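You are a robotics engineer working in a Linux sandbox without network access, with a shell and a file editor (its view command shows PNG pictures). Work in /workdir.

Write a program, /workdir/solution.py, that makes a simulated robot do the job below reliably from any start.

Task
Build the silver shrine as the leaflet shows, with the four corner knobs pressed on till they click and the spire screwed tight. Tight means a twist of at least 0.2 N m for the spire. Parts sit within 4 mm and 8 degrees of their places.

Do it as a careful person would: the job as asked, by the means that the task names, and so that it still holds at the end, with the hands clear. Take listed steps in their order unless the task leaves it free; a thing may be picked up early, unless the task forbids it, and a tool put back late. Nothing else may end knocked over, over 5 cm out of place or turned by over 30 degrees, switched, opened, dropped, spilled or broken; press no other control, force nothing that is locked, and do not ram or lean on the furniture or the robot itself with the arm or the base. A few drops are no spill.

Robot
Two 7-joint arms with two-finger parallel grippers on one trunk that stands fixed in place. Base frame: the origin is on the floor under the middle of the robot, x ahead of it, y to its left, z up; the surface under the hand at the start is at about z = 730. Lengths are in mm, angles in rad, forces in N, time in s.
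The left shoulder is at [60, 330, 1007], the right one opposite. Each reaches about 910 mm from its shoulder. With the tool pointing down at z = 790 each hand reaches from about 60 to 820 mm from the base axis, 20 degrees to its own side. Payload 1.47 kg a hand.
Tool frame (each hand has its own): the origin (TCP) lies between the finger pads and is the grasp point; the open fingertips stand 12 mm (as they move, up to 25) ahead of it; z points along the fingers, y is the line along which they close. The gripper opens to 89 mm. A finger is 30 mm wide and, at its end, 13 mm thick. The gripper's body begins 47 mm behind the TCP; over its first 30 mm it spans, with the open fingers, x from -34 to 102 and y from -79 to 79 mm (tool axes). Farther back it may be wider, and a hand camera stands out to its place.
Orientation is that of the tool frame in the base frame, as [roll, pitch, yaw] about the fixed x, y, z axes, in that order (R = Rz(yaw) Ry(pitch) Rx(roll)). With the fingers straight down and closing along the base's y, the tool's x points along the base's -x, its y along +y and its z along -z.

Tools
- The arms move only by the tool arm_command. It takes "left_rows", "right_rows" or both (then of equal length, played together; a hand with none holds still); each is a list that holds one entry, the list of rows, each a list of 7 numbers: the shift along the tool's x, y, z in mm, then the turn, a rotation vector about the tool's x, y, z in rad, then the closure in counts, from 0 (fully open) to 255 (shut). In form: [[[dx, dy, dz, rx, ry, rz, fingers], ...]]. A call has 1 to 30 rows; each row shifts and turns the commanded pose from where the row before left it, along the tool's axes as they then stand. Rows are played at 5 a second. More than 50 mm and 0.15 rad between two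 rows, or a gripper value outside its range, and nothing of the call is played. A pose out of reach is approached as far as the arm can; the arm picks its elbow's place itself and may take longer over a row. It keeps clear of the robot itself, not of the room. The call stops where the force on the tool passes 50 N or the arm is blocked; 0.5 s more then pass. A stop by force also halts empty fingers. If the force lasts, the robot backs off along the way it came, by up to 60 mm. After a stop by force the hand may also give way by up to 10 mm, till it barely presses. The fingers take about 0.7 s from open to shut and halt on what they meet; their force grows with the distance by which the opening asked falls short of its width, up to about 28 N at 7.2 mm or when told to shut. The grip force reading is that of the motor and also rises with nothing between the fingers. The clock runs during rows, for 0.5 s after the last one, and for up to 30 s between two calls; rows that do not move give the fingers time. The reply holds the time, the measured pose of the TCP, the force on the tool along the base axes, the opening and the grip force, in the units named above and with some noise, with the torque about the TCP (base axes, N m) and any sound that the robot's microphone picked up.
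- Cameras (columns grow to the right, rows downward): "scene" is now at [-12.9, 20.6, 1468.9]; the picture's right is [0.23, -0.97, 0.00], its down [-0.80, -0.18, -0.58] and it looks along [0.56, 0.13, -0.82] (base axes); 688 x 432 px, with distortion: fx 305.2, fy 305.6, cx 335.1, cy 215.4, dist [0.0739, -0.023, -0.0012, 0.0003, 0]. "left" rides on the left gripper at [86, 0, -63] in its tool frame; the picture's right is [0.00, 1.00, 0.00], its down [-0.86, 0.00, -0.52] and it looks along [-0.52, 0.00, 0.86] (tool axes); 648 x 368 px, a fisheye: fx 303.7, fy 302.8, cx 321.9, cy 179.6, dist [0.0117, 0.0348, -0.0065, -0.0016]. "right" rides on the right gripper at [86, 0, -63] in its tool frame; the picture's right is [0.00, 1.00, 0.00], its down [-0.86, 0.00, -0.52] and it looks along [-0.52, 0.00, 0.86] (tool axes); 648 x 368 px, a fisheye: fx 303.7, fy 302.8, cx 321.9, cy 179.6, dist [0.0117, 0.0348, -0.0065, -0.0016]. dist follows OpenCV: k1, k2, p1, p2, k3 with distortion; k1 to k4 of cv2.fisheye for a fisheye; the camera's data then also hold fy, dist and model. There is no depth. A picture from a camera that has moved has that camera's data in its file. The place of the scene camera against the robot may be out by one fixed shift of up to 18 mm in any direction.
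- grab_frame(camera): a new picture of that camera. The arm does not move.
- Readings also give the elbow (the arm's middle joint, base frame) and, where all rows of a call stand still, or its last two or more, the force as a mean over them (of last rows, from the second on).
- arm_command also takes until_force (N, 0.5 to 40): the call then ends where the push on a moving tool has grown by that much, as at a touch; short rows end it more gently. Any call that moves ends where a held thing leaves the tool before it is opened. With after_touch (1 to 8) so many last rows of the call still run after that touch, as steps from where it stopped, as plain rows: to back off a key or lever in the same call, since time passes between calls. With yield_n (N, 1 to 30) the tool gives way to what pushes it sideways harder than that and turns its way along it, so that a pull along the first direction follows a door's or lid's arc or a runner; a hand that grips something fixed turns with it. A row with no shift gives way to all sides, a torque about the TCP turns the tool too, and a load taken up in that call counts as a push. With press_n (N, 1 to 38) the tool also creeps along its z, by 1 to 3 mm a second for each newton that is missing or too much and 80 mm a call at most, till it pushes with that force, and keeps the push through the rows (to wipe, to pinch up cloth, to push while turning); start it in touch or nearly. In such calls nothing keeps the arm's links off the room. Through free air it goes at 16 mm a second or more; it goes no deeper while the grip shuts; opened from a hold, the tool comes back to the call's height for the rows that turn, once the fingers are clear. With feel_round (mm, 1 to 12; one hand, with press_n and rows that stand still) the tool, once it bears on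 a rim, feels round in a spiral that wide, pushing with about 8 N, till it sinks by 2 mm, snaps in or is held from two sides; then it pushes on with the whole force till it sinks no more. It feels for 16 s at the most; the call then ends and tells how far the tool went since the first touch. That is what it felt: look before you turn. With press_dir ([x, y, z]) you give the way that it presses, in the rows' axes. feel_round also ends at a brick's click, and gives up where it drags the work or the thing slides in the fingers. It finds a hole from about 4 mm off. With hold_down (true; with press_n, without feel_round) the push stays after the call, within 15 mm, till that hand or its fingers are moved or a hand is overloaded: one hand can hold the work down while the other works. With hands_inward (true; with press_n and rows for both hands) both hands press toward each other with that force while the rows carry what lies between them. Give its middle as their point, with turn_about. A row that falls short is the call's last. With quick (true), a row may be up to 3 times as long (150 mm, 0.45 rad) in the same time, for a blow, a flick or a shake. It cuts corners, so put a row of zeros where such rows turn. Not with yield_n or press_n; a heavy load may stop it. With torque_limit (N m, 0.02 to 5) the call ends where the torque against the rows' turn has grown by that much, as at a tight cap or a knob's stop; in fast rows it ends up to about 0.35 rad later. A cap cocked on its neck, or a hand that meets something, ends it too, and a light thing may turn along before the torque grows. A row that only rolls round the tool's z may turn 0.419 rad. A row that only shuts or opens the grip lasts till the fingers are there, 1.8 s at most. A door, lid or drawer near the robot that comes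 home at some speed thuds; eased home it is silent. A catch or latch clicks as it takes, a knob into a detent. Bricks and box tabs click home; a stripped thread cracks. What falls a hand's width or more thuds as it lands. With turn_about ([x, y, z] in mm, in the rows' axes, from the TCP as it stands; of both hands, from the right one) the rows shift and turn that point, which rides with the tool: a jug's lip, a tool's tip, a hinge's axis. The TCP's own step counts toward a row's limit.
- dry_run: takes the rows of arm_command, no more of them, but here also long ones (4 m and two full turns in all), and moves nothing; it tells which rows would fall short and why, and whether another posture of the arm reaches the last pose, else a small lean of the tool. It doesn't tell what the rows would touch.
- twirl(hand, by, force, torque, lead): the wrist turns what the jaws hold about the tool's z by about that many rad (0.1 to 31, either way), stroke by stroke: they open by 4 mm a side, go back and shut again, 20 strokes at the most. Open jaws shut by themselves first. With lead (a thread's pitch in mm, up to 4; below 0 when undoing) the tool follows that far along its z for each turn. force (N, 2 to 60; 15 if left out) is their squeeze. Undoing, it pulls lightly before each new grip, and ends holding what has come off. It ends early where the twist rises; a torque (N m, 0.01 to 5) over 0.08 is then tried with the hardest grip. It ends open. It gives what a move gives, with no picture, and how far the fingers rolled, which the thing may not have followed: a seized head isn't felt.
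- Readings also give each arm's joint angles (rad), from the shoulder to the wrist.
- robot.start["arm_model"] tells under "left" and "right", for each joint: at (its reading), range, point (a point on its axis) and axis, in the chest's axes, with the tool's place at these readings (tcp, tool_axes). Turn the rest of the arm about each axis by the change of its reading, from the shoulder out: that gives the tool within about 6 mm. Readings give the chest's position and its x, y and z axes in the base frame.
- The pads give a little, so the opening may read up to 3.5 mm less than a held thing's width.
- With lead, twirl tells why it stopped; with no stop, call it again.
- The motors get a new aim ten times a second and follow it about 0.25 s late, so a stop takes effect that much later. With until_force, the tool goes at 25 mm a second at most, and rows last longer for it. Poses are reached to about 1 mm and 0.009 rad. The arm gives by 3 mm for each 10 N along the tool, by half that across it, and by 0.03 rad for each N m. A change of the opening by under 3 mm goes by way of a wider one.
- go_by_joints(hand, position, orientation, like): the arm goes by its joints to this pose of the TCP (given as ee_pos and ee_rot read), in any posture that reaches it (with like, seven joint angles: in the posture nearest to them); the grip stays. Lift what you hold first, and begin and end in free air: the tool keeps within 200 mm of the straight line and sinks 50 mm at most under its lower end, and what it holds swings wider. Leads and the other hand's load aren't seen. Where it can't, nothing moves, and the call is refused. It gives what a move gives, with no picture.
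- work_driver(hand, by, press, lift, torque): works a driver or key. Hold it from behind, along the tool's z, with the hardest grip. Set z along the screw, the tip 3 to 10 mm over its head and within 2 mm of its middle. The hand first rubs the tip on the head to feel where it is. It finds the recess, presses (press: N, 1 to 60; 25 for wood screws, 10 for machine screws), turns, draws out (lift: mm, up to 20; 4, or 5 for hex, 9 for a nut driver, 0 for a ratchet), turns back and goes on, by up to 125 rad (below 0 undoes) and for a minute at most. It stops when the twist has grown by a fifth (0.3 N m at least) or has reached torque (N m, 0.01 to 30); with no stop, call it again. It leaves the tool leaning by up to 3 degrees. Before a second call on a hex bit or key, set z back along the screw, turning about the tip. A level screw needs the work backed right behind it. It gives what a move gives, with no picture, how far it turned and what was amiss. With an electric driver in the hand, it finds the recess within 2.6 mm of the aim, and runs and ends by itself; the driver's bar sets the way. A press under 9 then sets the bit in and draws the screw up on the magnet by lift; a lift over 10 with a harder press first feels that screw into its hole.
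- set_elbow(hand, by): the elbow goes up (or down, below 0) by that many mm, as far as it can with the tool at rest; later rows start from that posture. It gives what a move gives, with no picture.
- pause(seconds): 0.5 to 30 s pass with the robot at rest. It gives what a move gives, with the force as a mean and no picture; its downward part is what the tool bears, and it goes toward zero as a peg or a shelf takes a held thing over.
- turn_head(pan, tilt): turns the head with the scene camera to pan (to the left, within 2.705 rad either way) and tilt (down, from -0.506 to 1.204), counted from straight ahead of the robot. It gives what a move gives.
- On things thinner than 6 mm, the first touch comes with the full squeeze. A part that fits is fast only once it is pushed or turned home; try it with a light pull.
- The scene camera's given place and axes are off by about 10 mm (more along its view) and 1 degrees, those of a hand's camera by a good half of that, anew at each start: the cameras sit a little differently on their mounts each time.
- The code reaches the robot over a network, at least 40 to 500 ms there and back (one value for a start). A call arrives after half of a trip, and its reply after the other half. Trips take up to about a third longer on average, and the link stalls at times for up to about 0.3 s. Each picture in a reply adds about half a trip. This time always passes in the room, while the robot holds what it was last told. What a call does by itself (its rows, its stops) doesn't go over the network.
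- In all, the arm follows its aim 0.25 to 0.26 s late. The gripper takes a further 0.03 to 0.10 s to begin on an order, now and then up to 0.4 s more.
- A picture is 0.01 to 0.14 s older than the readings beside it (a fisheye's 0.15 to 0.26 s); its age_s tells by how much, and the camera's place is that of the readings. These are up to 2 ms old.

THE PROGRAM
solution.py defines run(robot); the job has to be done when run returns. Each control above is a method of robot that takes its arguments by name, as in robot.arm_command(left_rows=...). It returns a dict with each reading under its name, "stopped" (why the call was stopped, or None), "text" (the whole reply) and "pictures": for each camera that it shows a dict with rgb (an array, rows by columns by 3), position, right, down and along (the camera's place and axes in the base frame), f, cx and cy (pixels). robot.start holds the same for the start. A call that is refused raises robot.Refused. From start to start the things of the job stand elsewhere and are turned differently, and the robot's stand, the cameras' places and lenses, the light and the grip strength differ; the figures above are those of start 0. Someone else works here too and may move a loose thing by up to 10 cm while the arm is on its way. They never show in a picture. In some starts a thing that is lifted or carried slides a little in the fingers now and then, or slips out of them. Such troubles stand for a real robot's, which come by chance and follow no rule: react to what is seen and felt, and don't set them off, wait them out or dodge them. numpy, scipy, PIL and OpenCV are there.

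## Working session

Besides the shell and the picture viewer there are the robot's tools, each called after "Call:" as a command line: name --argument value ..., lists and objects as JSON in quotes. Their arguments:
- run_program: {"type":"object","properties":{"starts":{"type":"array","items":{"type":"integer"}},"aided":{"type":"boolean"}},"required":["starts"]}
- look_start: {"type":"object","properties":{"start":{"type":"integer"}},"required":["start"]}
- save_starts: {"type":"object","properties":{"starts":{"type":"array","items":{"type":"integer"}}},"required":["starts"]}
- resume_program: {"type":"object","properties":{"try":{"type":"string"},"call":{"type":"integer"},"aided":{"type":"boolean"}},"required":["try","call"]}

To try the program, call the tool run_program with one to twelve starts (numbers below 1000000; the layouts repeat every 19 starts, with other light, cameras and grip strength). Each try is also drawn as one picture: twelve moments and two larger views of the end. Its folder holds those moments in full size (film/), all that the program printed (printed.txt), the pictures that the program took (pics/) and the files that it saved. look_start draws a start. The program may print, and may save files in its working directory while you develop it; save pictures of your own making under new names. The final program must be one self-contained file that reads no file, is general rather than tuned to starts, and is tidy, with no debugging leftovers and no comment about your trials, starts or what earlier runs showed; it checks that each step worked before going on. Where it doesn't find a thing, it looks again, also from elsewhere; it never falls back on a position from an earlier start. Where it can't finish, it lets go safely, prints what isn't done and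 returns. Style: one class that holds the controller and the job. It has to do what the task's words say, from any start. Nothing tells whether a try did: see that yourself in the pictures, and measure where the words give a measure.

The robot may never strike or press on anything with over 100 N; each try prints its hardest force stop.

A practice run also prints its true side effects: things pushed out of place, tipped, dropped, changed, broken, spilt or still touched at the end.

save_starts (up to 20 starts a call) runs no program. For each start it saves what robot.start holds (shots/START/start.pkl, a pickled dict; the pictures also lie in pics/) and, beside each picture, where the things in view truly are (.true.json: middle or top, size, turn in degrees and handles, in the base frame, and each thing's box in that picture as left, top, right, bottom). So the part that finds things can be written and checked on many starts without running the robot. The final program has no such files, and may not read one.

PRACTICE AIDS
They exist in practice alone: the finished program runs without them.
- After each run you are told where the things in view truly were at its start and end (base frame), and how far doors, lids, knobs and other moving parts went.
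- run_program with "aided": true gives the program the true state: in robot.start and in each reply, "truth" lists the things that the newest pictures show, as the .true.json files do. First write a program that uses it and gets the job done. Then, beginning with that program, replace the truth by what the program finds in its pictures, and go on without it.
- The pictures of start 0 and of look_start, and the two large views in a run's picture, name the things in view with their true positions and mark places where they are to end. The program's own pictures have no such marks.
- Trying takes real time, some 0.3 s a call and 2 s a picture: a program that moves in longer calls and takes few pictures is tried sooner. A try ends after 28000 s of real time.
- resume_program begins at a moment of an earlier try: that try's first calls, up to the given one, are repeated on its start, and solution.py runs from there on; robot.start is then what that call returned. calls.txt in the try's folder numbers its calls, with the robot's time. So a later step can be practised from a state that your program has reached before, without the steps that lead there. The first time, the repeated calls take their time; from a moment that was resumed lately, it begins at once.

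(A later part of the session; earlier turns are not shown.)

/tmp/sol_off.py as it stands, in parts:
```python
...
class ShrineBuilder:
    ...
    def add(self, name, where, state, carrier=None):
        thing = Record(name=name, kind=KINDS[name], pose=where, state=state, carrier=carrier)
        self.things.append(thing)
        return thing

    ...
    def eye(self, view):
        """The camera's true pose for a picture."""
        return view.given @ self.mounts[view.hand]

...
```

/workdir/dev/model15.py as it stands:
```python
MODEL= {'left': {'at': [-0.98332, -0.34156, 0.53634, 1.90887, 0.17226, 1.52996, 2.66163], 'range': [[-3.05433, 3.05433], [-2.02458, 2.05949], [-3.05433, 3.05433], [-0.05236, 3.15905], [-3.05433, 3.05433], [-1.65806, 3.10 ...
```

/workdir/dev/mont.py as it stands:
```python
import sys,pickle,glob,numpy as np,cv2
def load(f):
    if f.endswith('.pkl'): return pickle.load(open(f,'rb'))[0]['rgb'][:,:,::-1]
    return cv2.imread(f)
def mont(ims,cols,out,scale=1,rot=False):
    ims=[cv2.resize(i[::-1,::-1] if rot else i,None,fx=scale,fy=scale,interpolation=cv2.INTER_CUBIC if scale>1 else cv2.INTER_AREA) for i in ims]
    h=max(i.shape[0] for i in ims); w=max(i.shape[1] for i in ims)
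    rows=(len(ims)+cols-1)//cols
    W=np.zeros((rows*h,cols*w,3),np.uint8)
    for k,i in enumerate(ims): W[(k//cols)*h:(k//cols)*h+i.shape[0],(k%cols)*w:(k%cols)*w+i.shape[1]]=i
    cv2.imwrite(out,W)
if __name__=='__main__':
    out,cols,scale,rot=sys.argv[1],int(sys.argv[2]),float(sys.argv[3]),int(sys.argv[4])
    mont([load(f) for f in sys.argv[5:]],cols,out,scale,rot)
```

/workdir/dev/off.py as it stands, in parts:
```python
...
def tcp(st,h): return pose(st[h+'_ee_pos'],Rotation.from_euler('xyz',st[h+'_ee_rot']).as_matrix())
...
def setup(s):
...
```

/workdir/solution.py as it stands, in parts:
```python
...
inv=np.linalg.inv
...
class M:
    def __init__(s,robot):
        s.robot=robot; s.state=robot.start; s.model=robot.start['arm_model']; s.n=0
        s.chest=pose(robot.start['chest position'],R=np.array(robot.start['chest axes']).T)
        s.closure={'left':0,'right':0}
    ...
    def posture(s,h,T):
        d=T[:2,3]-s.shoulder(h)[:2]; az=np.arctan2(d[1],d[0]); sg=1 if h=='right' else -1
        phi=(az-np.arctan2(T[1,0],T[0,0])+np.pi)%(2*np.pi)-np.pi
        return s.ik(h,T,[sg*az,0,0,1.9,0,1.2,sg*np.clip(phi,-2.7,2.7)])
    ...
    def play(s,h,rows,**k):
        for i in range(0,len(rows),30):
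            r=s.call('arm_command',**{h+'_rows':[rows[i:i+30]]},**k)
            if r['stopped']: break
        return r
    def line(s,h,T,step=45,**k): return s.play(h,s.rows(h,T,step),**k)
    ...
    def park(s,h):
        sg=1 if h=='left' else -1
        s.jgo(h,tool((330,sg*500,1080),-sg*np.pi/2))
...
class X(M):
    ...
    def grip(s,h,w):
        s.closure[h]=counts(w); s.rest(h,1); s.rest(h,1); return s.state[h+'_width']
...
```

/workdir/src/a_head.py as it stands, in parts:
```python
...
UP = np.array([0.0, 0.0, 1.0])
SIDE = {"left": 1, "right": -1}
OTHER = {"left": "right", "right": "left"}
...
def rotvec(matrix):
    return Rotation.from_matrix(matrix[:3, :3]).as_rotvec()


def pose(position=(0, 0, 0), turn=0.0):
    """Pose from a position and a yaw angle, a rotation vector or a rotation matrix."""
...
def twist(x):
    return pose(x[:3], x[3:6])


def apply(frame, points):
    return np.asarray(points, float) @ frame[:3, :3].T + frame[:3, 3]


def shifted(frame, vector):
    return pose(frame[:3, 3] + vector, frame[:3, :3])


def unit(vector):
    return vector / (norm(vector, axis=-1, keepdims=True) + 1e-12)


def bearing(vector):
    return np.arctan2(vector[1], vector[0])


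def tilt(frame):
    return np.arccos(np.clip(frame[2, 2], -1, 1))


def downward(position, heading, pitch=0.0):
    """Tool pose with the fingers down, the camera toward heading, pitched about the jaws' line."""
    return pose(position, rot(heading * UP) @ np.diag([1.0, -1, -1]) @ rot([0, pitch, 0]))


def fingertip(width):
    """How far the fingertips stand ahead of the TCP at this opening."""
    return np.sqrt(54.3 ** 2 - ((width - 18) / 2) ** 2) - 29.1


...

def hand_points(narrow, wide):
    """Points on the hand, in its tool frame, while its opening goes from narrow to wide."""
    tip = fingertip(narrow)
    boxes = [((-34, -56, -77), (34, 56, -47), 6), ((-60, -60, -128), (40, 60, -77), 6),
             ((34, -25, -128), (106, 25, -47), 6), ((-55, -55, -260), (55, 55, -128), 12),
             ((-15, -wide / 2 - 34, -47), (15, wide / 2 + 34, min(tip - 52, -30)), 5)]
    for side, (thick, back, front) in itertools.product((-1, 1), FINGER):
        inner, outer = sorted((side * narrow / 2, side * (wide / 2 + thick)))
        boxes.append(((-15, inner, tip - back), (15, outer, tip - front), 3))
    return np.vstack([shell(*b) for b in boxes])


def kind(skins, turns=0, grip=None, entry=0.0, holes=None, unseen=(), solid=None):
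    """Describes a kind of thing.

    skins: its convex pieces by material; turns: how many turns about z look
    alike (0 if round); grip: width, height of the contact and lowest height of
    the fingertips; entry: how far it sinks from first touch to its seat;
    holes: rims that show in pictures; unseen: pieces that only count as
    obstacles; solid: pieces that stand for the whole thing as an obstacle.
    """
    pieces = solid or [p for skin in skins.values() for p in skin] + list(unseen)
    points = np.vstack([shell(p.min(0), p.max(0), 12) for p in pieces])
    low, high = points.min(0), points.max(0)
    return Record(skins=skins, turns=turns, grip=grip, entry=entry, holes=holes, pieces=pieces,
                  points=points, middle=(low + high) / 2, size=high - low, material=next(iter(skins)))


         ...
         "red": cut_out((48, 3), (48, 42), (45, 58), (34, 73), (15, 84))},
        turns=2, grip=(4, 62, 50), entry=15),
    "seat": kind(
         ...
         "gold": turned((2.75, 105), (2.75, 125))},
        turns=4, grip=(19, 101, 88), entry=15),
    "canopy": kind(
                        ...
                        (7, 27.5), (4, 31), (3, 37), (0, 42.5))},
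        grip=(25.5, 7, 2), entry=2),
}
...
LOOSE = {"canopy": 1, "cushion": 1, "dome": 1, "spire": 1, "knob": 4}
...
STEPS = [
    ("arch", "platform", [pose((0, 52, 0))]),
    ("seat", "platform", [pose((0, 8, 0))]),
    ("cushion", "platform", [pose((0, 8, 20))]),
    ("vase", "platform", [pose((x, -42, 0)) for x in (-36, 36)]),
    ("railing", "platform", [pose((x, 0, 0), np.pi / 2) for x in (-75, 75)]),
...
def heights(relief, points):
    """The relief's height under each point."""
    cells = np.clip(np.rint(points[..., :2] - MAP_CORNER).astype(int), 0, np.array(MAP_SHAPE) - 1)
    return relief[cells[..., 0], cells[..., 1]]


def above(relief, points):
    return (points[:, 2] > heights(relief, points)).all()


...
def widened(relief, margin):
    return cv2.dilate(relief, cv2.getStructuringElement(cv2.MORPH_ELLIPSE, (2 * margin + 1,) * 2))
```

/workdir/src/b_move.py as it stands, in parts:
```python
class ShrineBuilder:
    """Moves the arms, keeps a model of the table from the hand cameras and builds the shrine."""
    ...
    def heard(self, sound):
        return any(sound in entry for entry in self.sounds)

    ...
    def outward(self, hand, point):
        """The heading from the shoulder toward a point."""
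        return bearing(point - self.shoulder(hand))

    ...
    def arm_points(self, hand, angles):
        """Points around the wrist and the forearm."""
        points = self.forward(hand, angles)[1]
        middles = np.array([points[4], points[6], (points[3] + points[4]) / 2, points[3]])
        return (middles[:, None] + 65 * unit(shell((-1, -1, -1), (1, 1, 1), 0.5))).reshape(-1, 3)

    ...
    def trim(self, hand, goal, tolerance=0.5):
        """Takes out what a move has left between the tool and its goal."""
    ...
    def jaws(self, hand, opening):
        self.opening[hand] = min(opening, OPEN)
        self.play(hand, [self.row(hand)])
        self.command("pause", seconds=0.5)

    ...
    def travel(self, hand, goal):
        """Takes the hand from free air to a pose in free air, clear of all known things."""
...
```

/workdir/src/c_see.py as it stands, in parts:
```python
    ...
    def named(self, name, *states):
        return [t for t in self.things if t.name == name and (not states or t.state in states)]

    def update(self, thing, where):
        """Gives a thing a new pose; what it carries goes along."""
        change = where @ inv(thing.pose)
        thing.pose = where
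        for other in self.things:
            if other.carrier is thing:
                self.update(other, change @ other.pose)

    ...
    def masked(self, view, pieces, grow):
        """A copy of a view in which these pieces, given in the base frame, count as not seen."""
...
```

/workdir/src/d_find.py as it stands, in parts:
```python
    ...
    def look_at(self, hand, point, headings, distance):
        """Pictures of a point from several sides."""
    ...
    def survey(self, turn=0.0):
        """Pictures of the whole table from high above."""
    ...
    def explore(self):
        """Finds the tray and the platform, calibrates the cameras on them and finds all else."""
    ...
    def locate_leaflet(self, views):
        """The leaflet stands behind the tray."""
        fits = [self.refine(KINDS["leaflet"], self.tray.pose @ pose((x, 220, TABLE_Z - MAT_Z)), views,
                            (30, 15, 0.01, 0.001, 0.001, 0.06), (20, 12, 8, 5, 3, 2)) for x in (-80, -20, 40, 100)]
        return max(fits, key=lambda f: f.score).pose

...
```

```bash
cd /workdir/src; cat > e_plan.py <<'E'
    # -------------------------------------------------------------- planning

    def crowding(self, reliefs, tool, narrow, wide):
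        """A cost for how near the hand comes to things on its way to a pose; infinite if it touches."""
        points = apply(tool, hand_points(narrow, wide))
        if approach(tool)[2] < 0.995:
            points = np.vstack([points[i::2] + 20 * i * approach(tool) for i in (0, 1)] + [points[1::2]])
        allowance = 0.15 * (points[:, 2] - points[:, 2].min())
        for relief, (margin, cost) in zip(reliefs, MARGINS):
            if (points[:, 2] - np.minimum(margin, allowance) > heights(relief, points) + 0.5).all():
                return cost
        return np.inf

    def strain(self, hand, tool, relief):
        """A cost for how near to its limits the arm is at a tool pose; infinite if it cannot be there."""
        angles = self.posture(hand, tool)
        if angles is None or not above(relief, self.arm_points(hand, angles)):
            return np.inf
        return (0.1 * abs(angles[6]) + 3 * max(0, abs(angles[6]) - 2.5) + 4 * max(0, 0.85 - angles[3])
                + 2 * max(0, 0.5 - abs(angles[5])))

    def rate(self, shape, where, lean, reliefs):
        """By heading, what it costs each hand to grip a part at this pose, and the spare opening to use."""
        costs, spares = np.full((2, len(shape.headings)), np.inf), []
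        for i, heading in enumerate(shape.headings):
            tool = where @ grasp(shape, heading, lean)
            cost, spare = min((self.crowding(reliefs, tool, shape.grip[0], shape.grip[0] + spare) + extra, spare)
                              for spare, extra in ((18, 0), (8, 0.6)))
            spares.append(spare)
            for h, hand in enumerate(SIDE):
                if cost < np.inf:
                    costs[h, i] = cost + self.strain(hand, tool, reliefs[0])
                if costs[h, i] < np.inf:
                    costs[h, i] += self.strain(hand, shifted(tool, shape.rise * approach(tool)), reliefs[0])
        return costs, spares

    def plan(self, parts, base, places, hands=tuple(SIDE)):
        """Chooses which part goes to which place next, with which hand and grip; None if none can."""
        shape = parts[0].kind
        ends = [part.pose for part in parts] + [base.pose @ place for place in places]

        @functools.lru_cache(None)
        def reliefs(part):
            relief = self.relief(*parts[part:part + 1])
            return [widened(relief, margin) for margin, _ in MARGINS]

        @functools.lru_cache(None)
        def rated(end, lean):
            return self.rate(shape, ends[end], lean, reliefs(min(end, len(parts))))

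        turn = shape.headings[:, None] - shape.headings
        mismatch = np.where(np.cos(turn * shape.turns) < 0.999, np.inf, 0) + 0.4 * (shape.turns == 2) * (turn != 0)
        barred = np.array([0 if hand in hands else np.inf for hand in SIDE])[:, None, None]
        plans, costs = {}, np.full((len(parts), len(places)), 1e3)
        for i, j in np.ndindex(costs.shape):
            for lean in shape.leans:
                if 7 * abs(lean) >= costs[i, j]:
                    break
                (taking, spares), (putting, _) = rated(i, lean), rated(len(parts) + j, lean)
                total = taking[:, :, None] + putting[:, None] + mismatch + barred + 7 * abs(lean)
                h, a, b = np.unravel_index(total.argmin(), total.shape)
                if total[h, a, b] < costs[i, j]:
                    costs[i, j] = total[h, a, b]
                    plans[i, j] = Record(hand=list(SIDE)[h], part=parts[i], base=base, place=places[j],
                                         target=places[j] @ pose(turn=turn[b, a]), cost=costs[i, j],
                                         grasp=grasp(shape, shape.headings[a], lean), spare=spares[a])
        return plans.get(min(zip(*linear_sum_assignment(costs)), key=lambda pair: costs[pair]))

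E
cat > f_job.py <<'E'
    # -------------------------------------------------------------- handling

    def holds(self, hand):
        return self.width(hand) > self.held[hand].kind.grip[0] - 2.5

    def inspect(self, plan):
        """Looks closely at a part and ends over it, ready to grip; False if the plan no longer suits."""
        hand, part = plan.hand, plan.part
        tool = part.pose @ plan.grasp
        heading, middle = bearing(tool[:, 1]) + np.pi / 2, apply(part.pose, part.kind.middle)
        toward = np.sign(np.sin(self.outward(hand, middle) - heading)) or 1
        turns = (1.5,) if part.state == "racked" else (3.0, 1.5)
        self.park(OTHER[hand])
        self.jaws(hand, 70)
        views = self.look_at(hand, middle, [heading + toward * t for t in turns], 150 + part.kind.size.max() / 2)
        self.travel(hand, shifted(tool, part.kind.rise * approach(tool)))
        views.append(self.photograph(hand))
        relief = self.relief(part)
        if part.state == "racked":
            fit = self.refine(part.kind, part.pose, views, LEVEL, relief=relief)
        else:
            fit = self.settle(part.kind, part.pose, views, relief)
        if fit.score < 0.12 or (part.state == "loose" and fit.scores[-1] < 0.08):
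            part.state, part.carrier = "lost", None
            return False
        change = inv(part.pose) @ fit.pose
        part.pose = fit.pose
        return norm(change[:3, 3]) < 6 and tilt(change) < 0.12

    def take(self, plan):
        """Grips a part from where inspect has left the hand and lifts it clear."""
        hand, part, shape = plan.hand, plan.part, plan.part.kind
        tool = part.pose @ plan.grasp
        away = approach(tool)
        self.jaws(hand, shape.grip[0] + plan.spare)
        self.trim(hand, shifted(tool, shape.rise * away), 1.5)
        blocked = self.line(hand, shifted(tool, 3 * away), step=10, until_force=5)
        if not blocked:
            self.trim(hand, tool)
            before = self.tcp(hand)
            self.jaws(hand, 0)
        if blocked or abs(self.width(hand) - shape.grip[0]) > 2.5:
            self.jaws(hand, shape.grip[0] + plan.spare)
            self.line(hand, shifted(self.tcp(hand), shape.rise * away), step=10, until_force=10)
            part.state, part.carrier = "lost", None
            raise RuntimeError(f"the {part.name} was not where it had been seen")
        slack = inv(before) @ tool
        part.hold = twist((slack[0, 3], 0, slack[2, 3], 0, rotvec(slack)[1], 0)) @ inv(plan.grasp)
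        part.state, part.carrier, self.held[hand] = "held", None, part
        stuck = self.line(hand, shifted(self.tcp(hand), 25 * away), step=5, until_force=15)
        if stuck or self.line(hand, shifted(self.tcp(hand), 20 * away), step=10) or not self.holds(hand):
            raise RuntimeError(f"the {part.name} did not come up")

    def locate_base(self, hand, base):
        """Measures the platform or the canopy with the hand that works on it; None if it is elsewhere."""
        view, part = self.photograph(hand), self.held[hand]
        if part:
            view = self.masked(view, [apply(self.tcp(hand) @ part.hold, p) for p in part.kind.pieces], 6)
        fit = self.refine(base.kind, base.pose, [view], (3, 3, 0.4, 0.002, 0.002, 0.02), relief=self.relief(base))
        if fit.score < 0.12:
            return None
        self.update(base, pose((*fit.pose[:2, 3], base.pose[2, 3]), bearing(fit.pose[:, 0])))
        return fit.pose

    def sink(self, hand, goal, part):
        """Lowers a held part into its place, feeling for it if need be; True once it sits."""
        entry = part.kind.entry

        def gap():
            return self.tcp(hand)[2, 3] - goal[2, 3]

        if self.line(hand, shifted(goal, (entry + 4) * UP), step=8, until_force=5):
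            return False
        self.trim(hand, shifted(goal, (entry + 4) * UP), 0.4)
        for height in np.arange(entry - 16, 3, -20):
            if self.line(hand, shifted(goal, height * UP), step=2, until_force=5):
                break
        touched = self.line(hand, shifted(goal, -7 * UP), step=2, until_force=5)
        if touched and gap() > 2.5 and self.holds(hand):
            self.play(hand, [self.row(hand)] * 2, press_n=10, feel_round=4, press_dir=(-self.tcp(hand)[2, :3]).tolist())
            if gap() > 2.5:
                self.line(hand, shifted(self.tcp(hand), -(gap() + 4) * UP), step=2, until_force=6)
        return touched and gap() < 2.5 and self.holds(hand)

    def put(self, plan):
        """Carries the held part to its place and seats it; the fingers stay on it."""
        hand, part, base = plan.hand, plan.part, plan.base
        for _ in range(3):
            self.travel(hand, shifted(base.pose @ plan.target @ inv(part.hold), (part.kind.entry + 25) * UP))
            if not self.holds(hand):
                raise RuntimeError(f"the {part.name} slipped out")
            measured = self.locate_base(hand, base)
            if measured is None:
                raise RuntimeError(f"the {base.name} is not where it was")
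            goal = pose(apply(measured, plan.target[:3, 3]), (base.pose @ plan.target)[:3, :3]) @ inv(part.hold)
            self.sounds.clear()
            if self.sink(hand, goal, part):
                return
            self.line(hand, shifted(goal, (part.kind.entry + 25) * UP), step=5, until_force=15)
        raise RuntimeError(f"the {part.name} does not go in")

    def click(self, hand):
        """Presses a knob down until it clicks."""
        for force in (10, 18, 28):
            if self.heard("snap"):
                return
            self.line(hand, shifted(self.tcp(hand), -12 * UP), step=2, until_force=force)
        if not self.heard("snap"):
            raise RuntimeError("a knob did not click")

    def let_go(self, plan):
        hand, part = plan.hand, plan.part
        self.jaws(hand, part.kind.grip[0] + 9)
        part.pose, part.state, part.carrier, part.place = plan.base.pose @ plan.target, "mounted", plan.base, plan.place
        self.held[hand] = None
        self.line(hand, shifted(self.tcp(hand), part.kind.rise * UP), step=10, until_force=8)

    def screw(self, plan):
        raise RuntimeError("screw")

    # ------------------------------------------------------------------- job

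    def mount(self, name, base, places):
        """Does one step of the leaflet."""
        for _ in range(len(places) + 5):
            free = [p for p in places if not any(t.place is p for t in self.named(name, "mounted"))]
            if not free:
                return
            if not self.named(name, "racked", "loose"):
                self.find_lost(self.survey())
                continue
            plan = self.plan(self.named(name, "racked", "loose"), base, free)
            if plan is None:
                raise RuntimeError(f"no way to bring the {name} to its place")
            if not self.inspect(plan):
                continue
            self.take(plan)
            self.put(plan)
            if name == "knob":
                self.click(plan.hand)
            if name == "spire":
                self.screw(plan)
            self.let_go(plan)
        raise RuntimeError(f"the {name} could not be mounted")

    def run(self):
        try:
            self.explore()
            for name, base, places in STEPS:
                self.mount(name, self.named(base)[0], places)
        except RuntimeError as error:
            print("Not done:", error)


def run(robot):
    ShrineBuilder(robot).run()
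E
python3 - <<'E'
s=open('a_head.py').read()
s=s.replace('''def hand_points(narrow, wide):''','''@functools.lru_cache(64)
def hand_points(narrow, wide):''')
s=s.replace('''def kind(skins, turns=0, grip=None, entry=0.0, holes=None, unseen=(), solid=None):''','''def grasp(shape, heading, lean):
    """The tool's pose in a part's frame, with the fingers' lowest corner as low as it may be."""
    width, contact, lowest = shape.grip
    inset = min(15, (contact - lowest) / (2 * abs(np.sin(lean)) + 1e-9))
    depth = (contact - lowest - inset * abs(np.sin(lean))) / np.cos(lean)
    return downward(contact * UP, heading, lean) @ pose((np.sign(lean) * (15 - inset), 0, depth - fingertip(width)))


def approach(tool):
    """The steepest direction in which open fingers can leave a part."""
    return unit(UP - tool[2, 1] * tool[:3, 1])


def kind(skins, turns=0, grip=None, entry=0.0, holes=None, unseen=(), solid=None, jaws=24, leans=LEANS):''')
s=s.replace('''    obstacles; solid: pieces that stand for the whole thing as an obstacle.
''','''    obstacles; solid: pieces that stand for the whole thing as an obstacle;
    jaws: in how many headings it can be gripped; leans: how the tool may lean on it.
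''')
s=s.replace('''size=high - low, material=next(iter(skins)))''','''size=high - low, material=next(iter(skins)),
                  headings=np.arange(jaws) * 2 * np.pi / jaws, leans=leans,
                  rise=max(50, high[2] - grip[2] + 15) if grip else 0)''')
s=s.replace("turns=2, grip=(4,","turns=2, jaws=2, grip=(4,").replace("turns=4, grip","turns=4, jaws=4, grip").replace("grip=(25.5, 7, 2), entry=2)","grip=(25.5, 7, 2), entry=2, leans=(0,))")
s=s.replace('''LEVEL =''','''LEANS = (0, 0.2, -0.2, 0.4, -0.4, 0.65, -0.65)
MARGINS = ((12, 0), (7, 0.3), (4, 0.8), (2, 1.6), (0, 4))  # room around the hand, and its cost
LEVEL =''',1)
open('a_head.py','w').write(s)
E
cat > ../dev/tail.py <<'E'


# ======== development harness ========
import pickle, time, traceback
np.set_printoptions(linewidth=200,suppress=True,precision=1)
TN={'arch':'red arch','seat':'lotus seat','cushion':'velvet cushion','vase':'little vase','dome':'shrine dome','platform':'shrine platform'}
def f2(x): return '['+' '.join('%.2f'%v for v in x)+']'
class Dev(ShrineBuilder):
    n=0; pics=0; t0=time.time(); c0=time.process_time()
    def log(s,*a): print('%d %.0fs'%(s.n,s.state['t']),*a,flush=True)
    def command(s,tool,**k):
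        s.n+=1
        try: r=super().command(tool,**k)
        except s.robot.Refused as e: s.log('REFUSED',tool,str(e)[:150]); raise
        st=s.state
        if s.sounds and s.sounds!=getattr(s,'_snd',None): s.log('HEARD',s.sounds[-1])
        s._snd=list(s.sounds)
        if r and 'as much as was asked' not in r: s.log('STOP',tool,r[:140])
        if tool=='twirl' or k.get('feel_round'): s.log(tool,st['text'].split('head pan')[1][22:].replace('\n','; ')[:260])
        return r
    def photograph(s,hand):
        g=s.robot.grab_frame; keep={}
        class R:
            Refused=s.robot.Refused
            def __getattr__(_,n): return getattr(real,n)
            def grab_frame(_,**k): keep.update(g(**k)); return keep
        real=s.robot; s.robot=R()
        try: v=super().photograph(hand)
        finally: s.robot=real
        s.n+=1; s.pics+=1; v.id=s.pics
        if 'truth' in keep: s.state['truth']=keep['truth']
        P=dict(keep['pictures'][hand])
        pickle.dump((P,None,{k:x for k,x in s.state.items() if k not in('pictures','arm_model')},s.mounts,[(t.name,t.pose,t.state,getattr(t,'hold',None)) for t in s.things]),open(f'p{s.pics:03d}_{hand}_.pkl','wb'))
        return v
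    def snapshot(s,tag):
        pickle.dump({k:v for k,v in vars(s).items() if k not in('robot','state','things','held','tray','platform')}|{'things':[{k:(v if k not in('kind','carrier','place') else None if k=='kind' or v is None else [i for i,u in enumerate(s.things) if u is v][0] if k=='carrier' else v) for k,v in vars(t).items()} for t in s.things]},open(f'snap_{s.n}_{tag}.pkl','wb'))
    def true(s,p):
        L=[t for t in s.state.get('truth',[]) if t['name']==TN.get(p.name,p.name) or p.name in t['name']]
        if not L: return ''
        c=apply(p.pose,p.kind.middle); t=min(L,key=lambda t:norm(c-t['centre'])); return 'true err %s tilt %s'%(c-t['centre'],t['tilt'])
    def fit_with_mounts(s,*a):
        f=super().fit_with_mounts(*a); s.log('mounts %.2f min %.2f n %d'%(f.score,min(f.scores),len(f.scores)),f.pose[:3,3]); return f
    def find_lost(s,views):
        lost=[t for t in s.things if t.state=='lost']; super().find_lost(views)
        s.log('found',' '.join('%s %s t%d;'%(t.name,np.round(t.pose[:3,3]).astype(int),np.degrees(tilt(t.pose))) if t.state!='lost' else t.name+' MISSING;' for t in lost))
    def refine(s,*a,**k): s.last=super().refine(*a,**k); return s.last
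    def settle(s,*a,**k): s.last=super().settle(*a,**k); return s.last
    def plan(s,parts,*a,**k):
        s.snapshot(parts[0].name); p=super().plan(parts,*a,**k)
        if p: s.log('PLAN',p.part.name,p.hand,'cost %.1f lean %.2f spare %d'%(p.cost,np.arccos(-p.grasp[2,2]),p.spare),np.round(p.part.pose[:3,3]),'->',p.place[:2,3],'cpu %.0f real %.0f'%(time.process_time()-s.c0,time.time()-s.t0))
        return p
    def inspect(s,plan):
        a=plan.part.pose; r=super().inspect(plan); p=plan.part
        s.log('  inspect p%d'%s.pics,r,'%.2f'%s.last.score,f2(s.last.scores),'moved',(p.pose-a)[:3,3],'tilt %.0f'%np.degrees(tilt(p.pose)),s.true(p)); return r
    def locate_base(s,hand,base):
        a=base.pose; r=super().locate_base(hand,base); s.log('  base p%d %.2f'%(s.pics,s.last.score),(s.last.pose-a)[:3,3],'yaw %.1f'%np.degrees(rotvec(inv(a)@s.last.pose)[2])); return r
    def sink(s,hand,goal,part):
        r=super().sink(hand,goal,part); s.log('  sink',bool(r),(inv(goal)@s.tcp(hand))[:3,3]*(1,1,-1),'w',s.width(hand)); return r
def run(robot):
    d=Dev(robot)
    try: d.run()
    except Exception: traceback.print_exc(); print(traceback.format_exc()[-1500:])
    d.log('END cpu %.0f real %.0f'%(time.process_time()-d.c0,time.time()-d.t0))
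E
cat > ../dev/build.sh <<'E'
#!/bin/sh
cd /workdir; cat src/[a-h]_*.py > final.py; cat final.py dev/tail.py $@ > solution.py; python3 -m py_compile solution.py && wc -l final.py
E
chmod +x ../dev/build.sh; ../dev/build.sh
cd ../dev; cat > t4.py <<'E'
from off import *
from model15 import MODEL
class Rb: 
    Refused=ValueError
    start={'arm_model':MODEL,'chest position':[0,0,1007.1],'chest axes':np.eye(3).tolist()}
for s in map(int,sys.argv[1:]):
    t0=time.time(); b0,S,V,tr,tray,Tp,Tt=setup(s); b=ShrineBuilder(Rb); b.things,b.mounts,b.tray,b.calibrated=b0.things,b0.mounts,tray,True
    b.named('leaflet')[0].pose=b.locate_leaflet(S)
    for name,count in LOOSE.items():
        for _ in range(count): b.add(name,np.eye(4),'lost')
    b.find_lost(V); pickle.dump([(t.name,t.pose,t.state) for t in b.things],open(f'/workdir/data/world{s}.pkl','wb'))
    print(s,'%.0fs'%(time.time()-t0),' '.join('%s %s t%d;'%(t.name[:3],str(np.round(t.pose[:3,3]).astype(int).tolist()).replace(' ',''),np.degrees(tilt(t.pose))) if t.state!='lost' else t.name+' MISSING;' for t in b.things if t.name in LOOSE),flush=True)
E
export OMP_NUM_THREADS=1 OPENBLAS_NUM_THREADS=1; python3 t4.py $(seq 0 9) > /tmp/o1 2>&1 & sleep 1; python3 t4.py $(seq 10 18) > /tmp/o2 2>&1; wait; cat /tmp/o1 /tmp/o2
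```

```text
1148 final.py
0 28s can [412,388,745] t0; cus [644,272,745] t0; dom [637,512,742] t15; spi [616,440,733] t15; kno [646,-98,745] t0; kno [611,27,745] t0; kno [563,47,745] t0; kno [326,-108,745] t0;
1 27s can [419,439,745] t0; cus [589,278,745] t0; dom [676,484,745] t0; spi [553,543,730] t0; kno [382,-255,730] t0; kno [667,-149,745] t0; kno [414,-195,745] t0; kno [305,-243,726] t7;
2 28s can [324,327,745] t0; cus [576,380,745] t0; dom [556,301,745] t0; spi [547,217,745] t0; kno [222,-125,745] t0; kno [446,-363,730] t0; kno [304,-343,730] t0; kno [472,-297,745] t0;
3 27s can [310,283,744] t0; cus [584,272,740] t32; dom [462,325,745] t0; spi [573,123,745] t0; kno [397,-249,745] t0; kno [568,-291,745] t0; kno [224,-46,745] t0; kno [472,-21,745] t0;
4 26s can [348,348,745] t0; cus [589,370,745] t0; dom [512,365,746] t0; spi [618,198,746] t0; kno [426,-348,730] t0; kno [526,-164,746] t0; kno [310,-133,746] t0; kno [283,-51,746] t0;
5 24s can [429,218,745] t0; cus [589,66,745] t0; dom [640,271,745] t0; spi [675,7,745] t0; kno [487,-353,745] t0; kno [313,-457,723] t5; kno [351,-261,745] t0; kno [395,-422,745] t0;
6 29s can [303,360,744] t0; cus [469,76,745] t0; dom [549,414,745] t0; spi [213,226,745] t0; kno [310,-288,730] t0; kno [250,-308,730] t0; kno [445,-57,745] t0; kno [382,-78,745] t0;
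7 27s can [463,221,745] t0; cus [638,77,745] t0; dom [618,287,745] t0; spi [729,-33,745] t0; kno [691,-443,723] t4; kno [373,-85,745] t0; kno [385,-325,745] t0; kno [370,-374,737] t8;
8 29s can [485,279,745] t0; cus [712,290,745] t0; dom [580,419,745] t0; spi [684,438,730] t0; kno [614,-345,730] t0; kno [401,-89,745] t0; kno [637,55,745] t0; kno [521,-104,745] t0;
9 26s can [390,333,745] t0; cus [537,38,746] t0; dom [586,468,742] t34; spi [627,131,746] t0; kno [412,-270,746] t0; kno [294,-245,740] t7; kno [278,-181,746] t0; kno [339,-94,746] t0;
10 30s can [391,342,745] t0; cus [652,370,735] t19; dom [524,242,746] t0; spi [624,125,746] t0; kno [306,-301,730] t0; kno [366,-292,730] t0; kno [507,-202,743] t2; kno [403,-288,730] t0;
11 30s can [438,246,745] t0; cus [678,261,745] t0; dom [611,370,745] t0; spi [604,145,745] t0; kno [550,-287,745] t0; kno [563,-230,745] t0; kno [589,-55,745] t0; kno [586,-103,745] t0;
12 27s can [399,225,745] t0; cus [586,109,745] t0; dom [606,321,745] t0; spi [676,272,745] t0; kno [563,-306,745] t0; kno [591,-74,745] t0; kno [470,-253,745] t0; kno [480,-370,745] t0;
13 25s can [323,319,745] t0; cus [533,399,746] t0; dom [593,312,742] t20; spi [477,-53,746] t0; kno [283,-309,737] t6; kno [554,-288,746] t0; kno [241,110,746] t0; knob MISSING;
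14 26s can [412,314,744] t0; cus [664,336,745] t0; dom [536,482,738] t25; spi [603,402,745] t0; kno [478,-175,745] t0; kno [482,-132,745] t0; kno [561,195,745] t0; kno [330,-21,745] t0;
15 26s can [304,311,745] t0; cus [537,231,745] t0; dom [462,423,745] t0; spi [530,422,745] t0; kno [386,-108,745] t0; kno [385,-217,740] t7; kno [223,-34,745] t0; kno [276,-130,745] t0;
16 28s can [466,248,745] t0; cus [596,-65,745] t0; dom [673,285,745] t0; spi [470,139,745] t0; kno [648,-432,730] t0; kno [526,-207,745] t0; kno [620,-11,745] t0; kno [523,-463,730] t0;
17 28s can [448,323,745] t0; cus [724,386,745] t0; dom [643,367,745] t0; spi [610,35,745] t0; kno [738,-279,745] t0; kno [661,-350,730] t0; kno [450,-251,745] t0; kno [441,-146,745] t0;
18 29s can [451,298,745] t0; cus [705,112,745] t0; dom [617,353,745] t0; spi [751,267,730] t0; kno [436,-340,739] t7; kno [643,6,745] t0; kno [524,-228,745] t0; kno [383,-118,745] t0;
```

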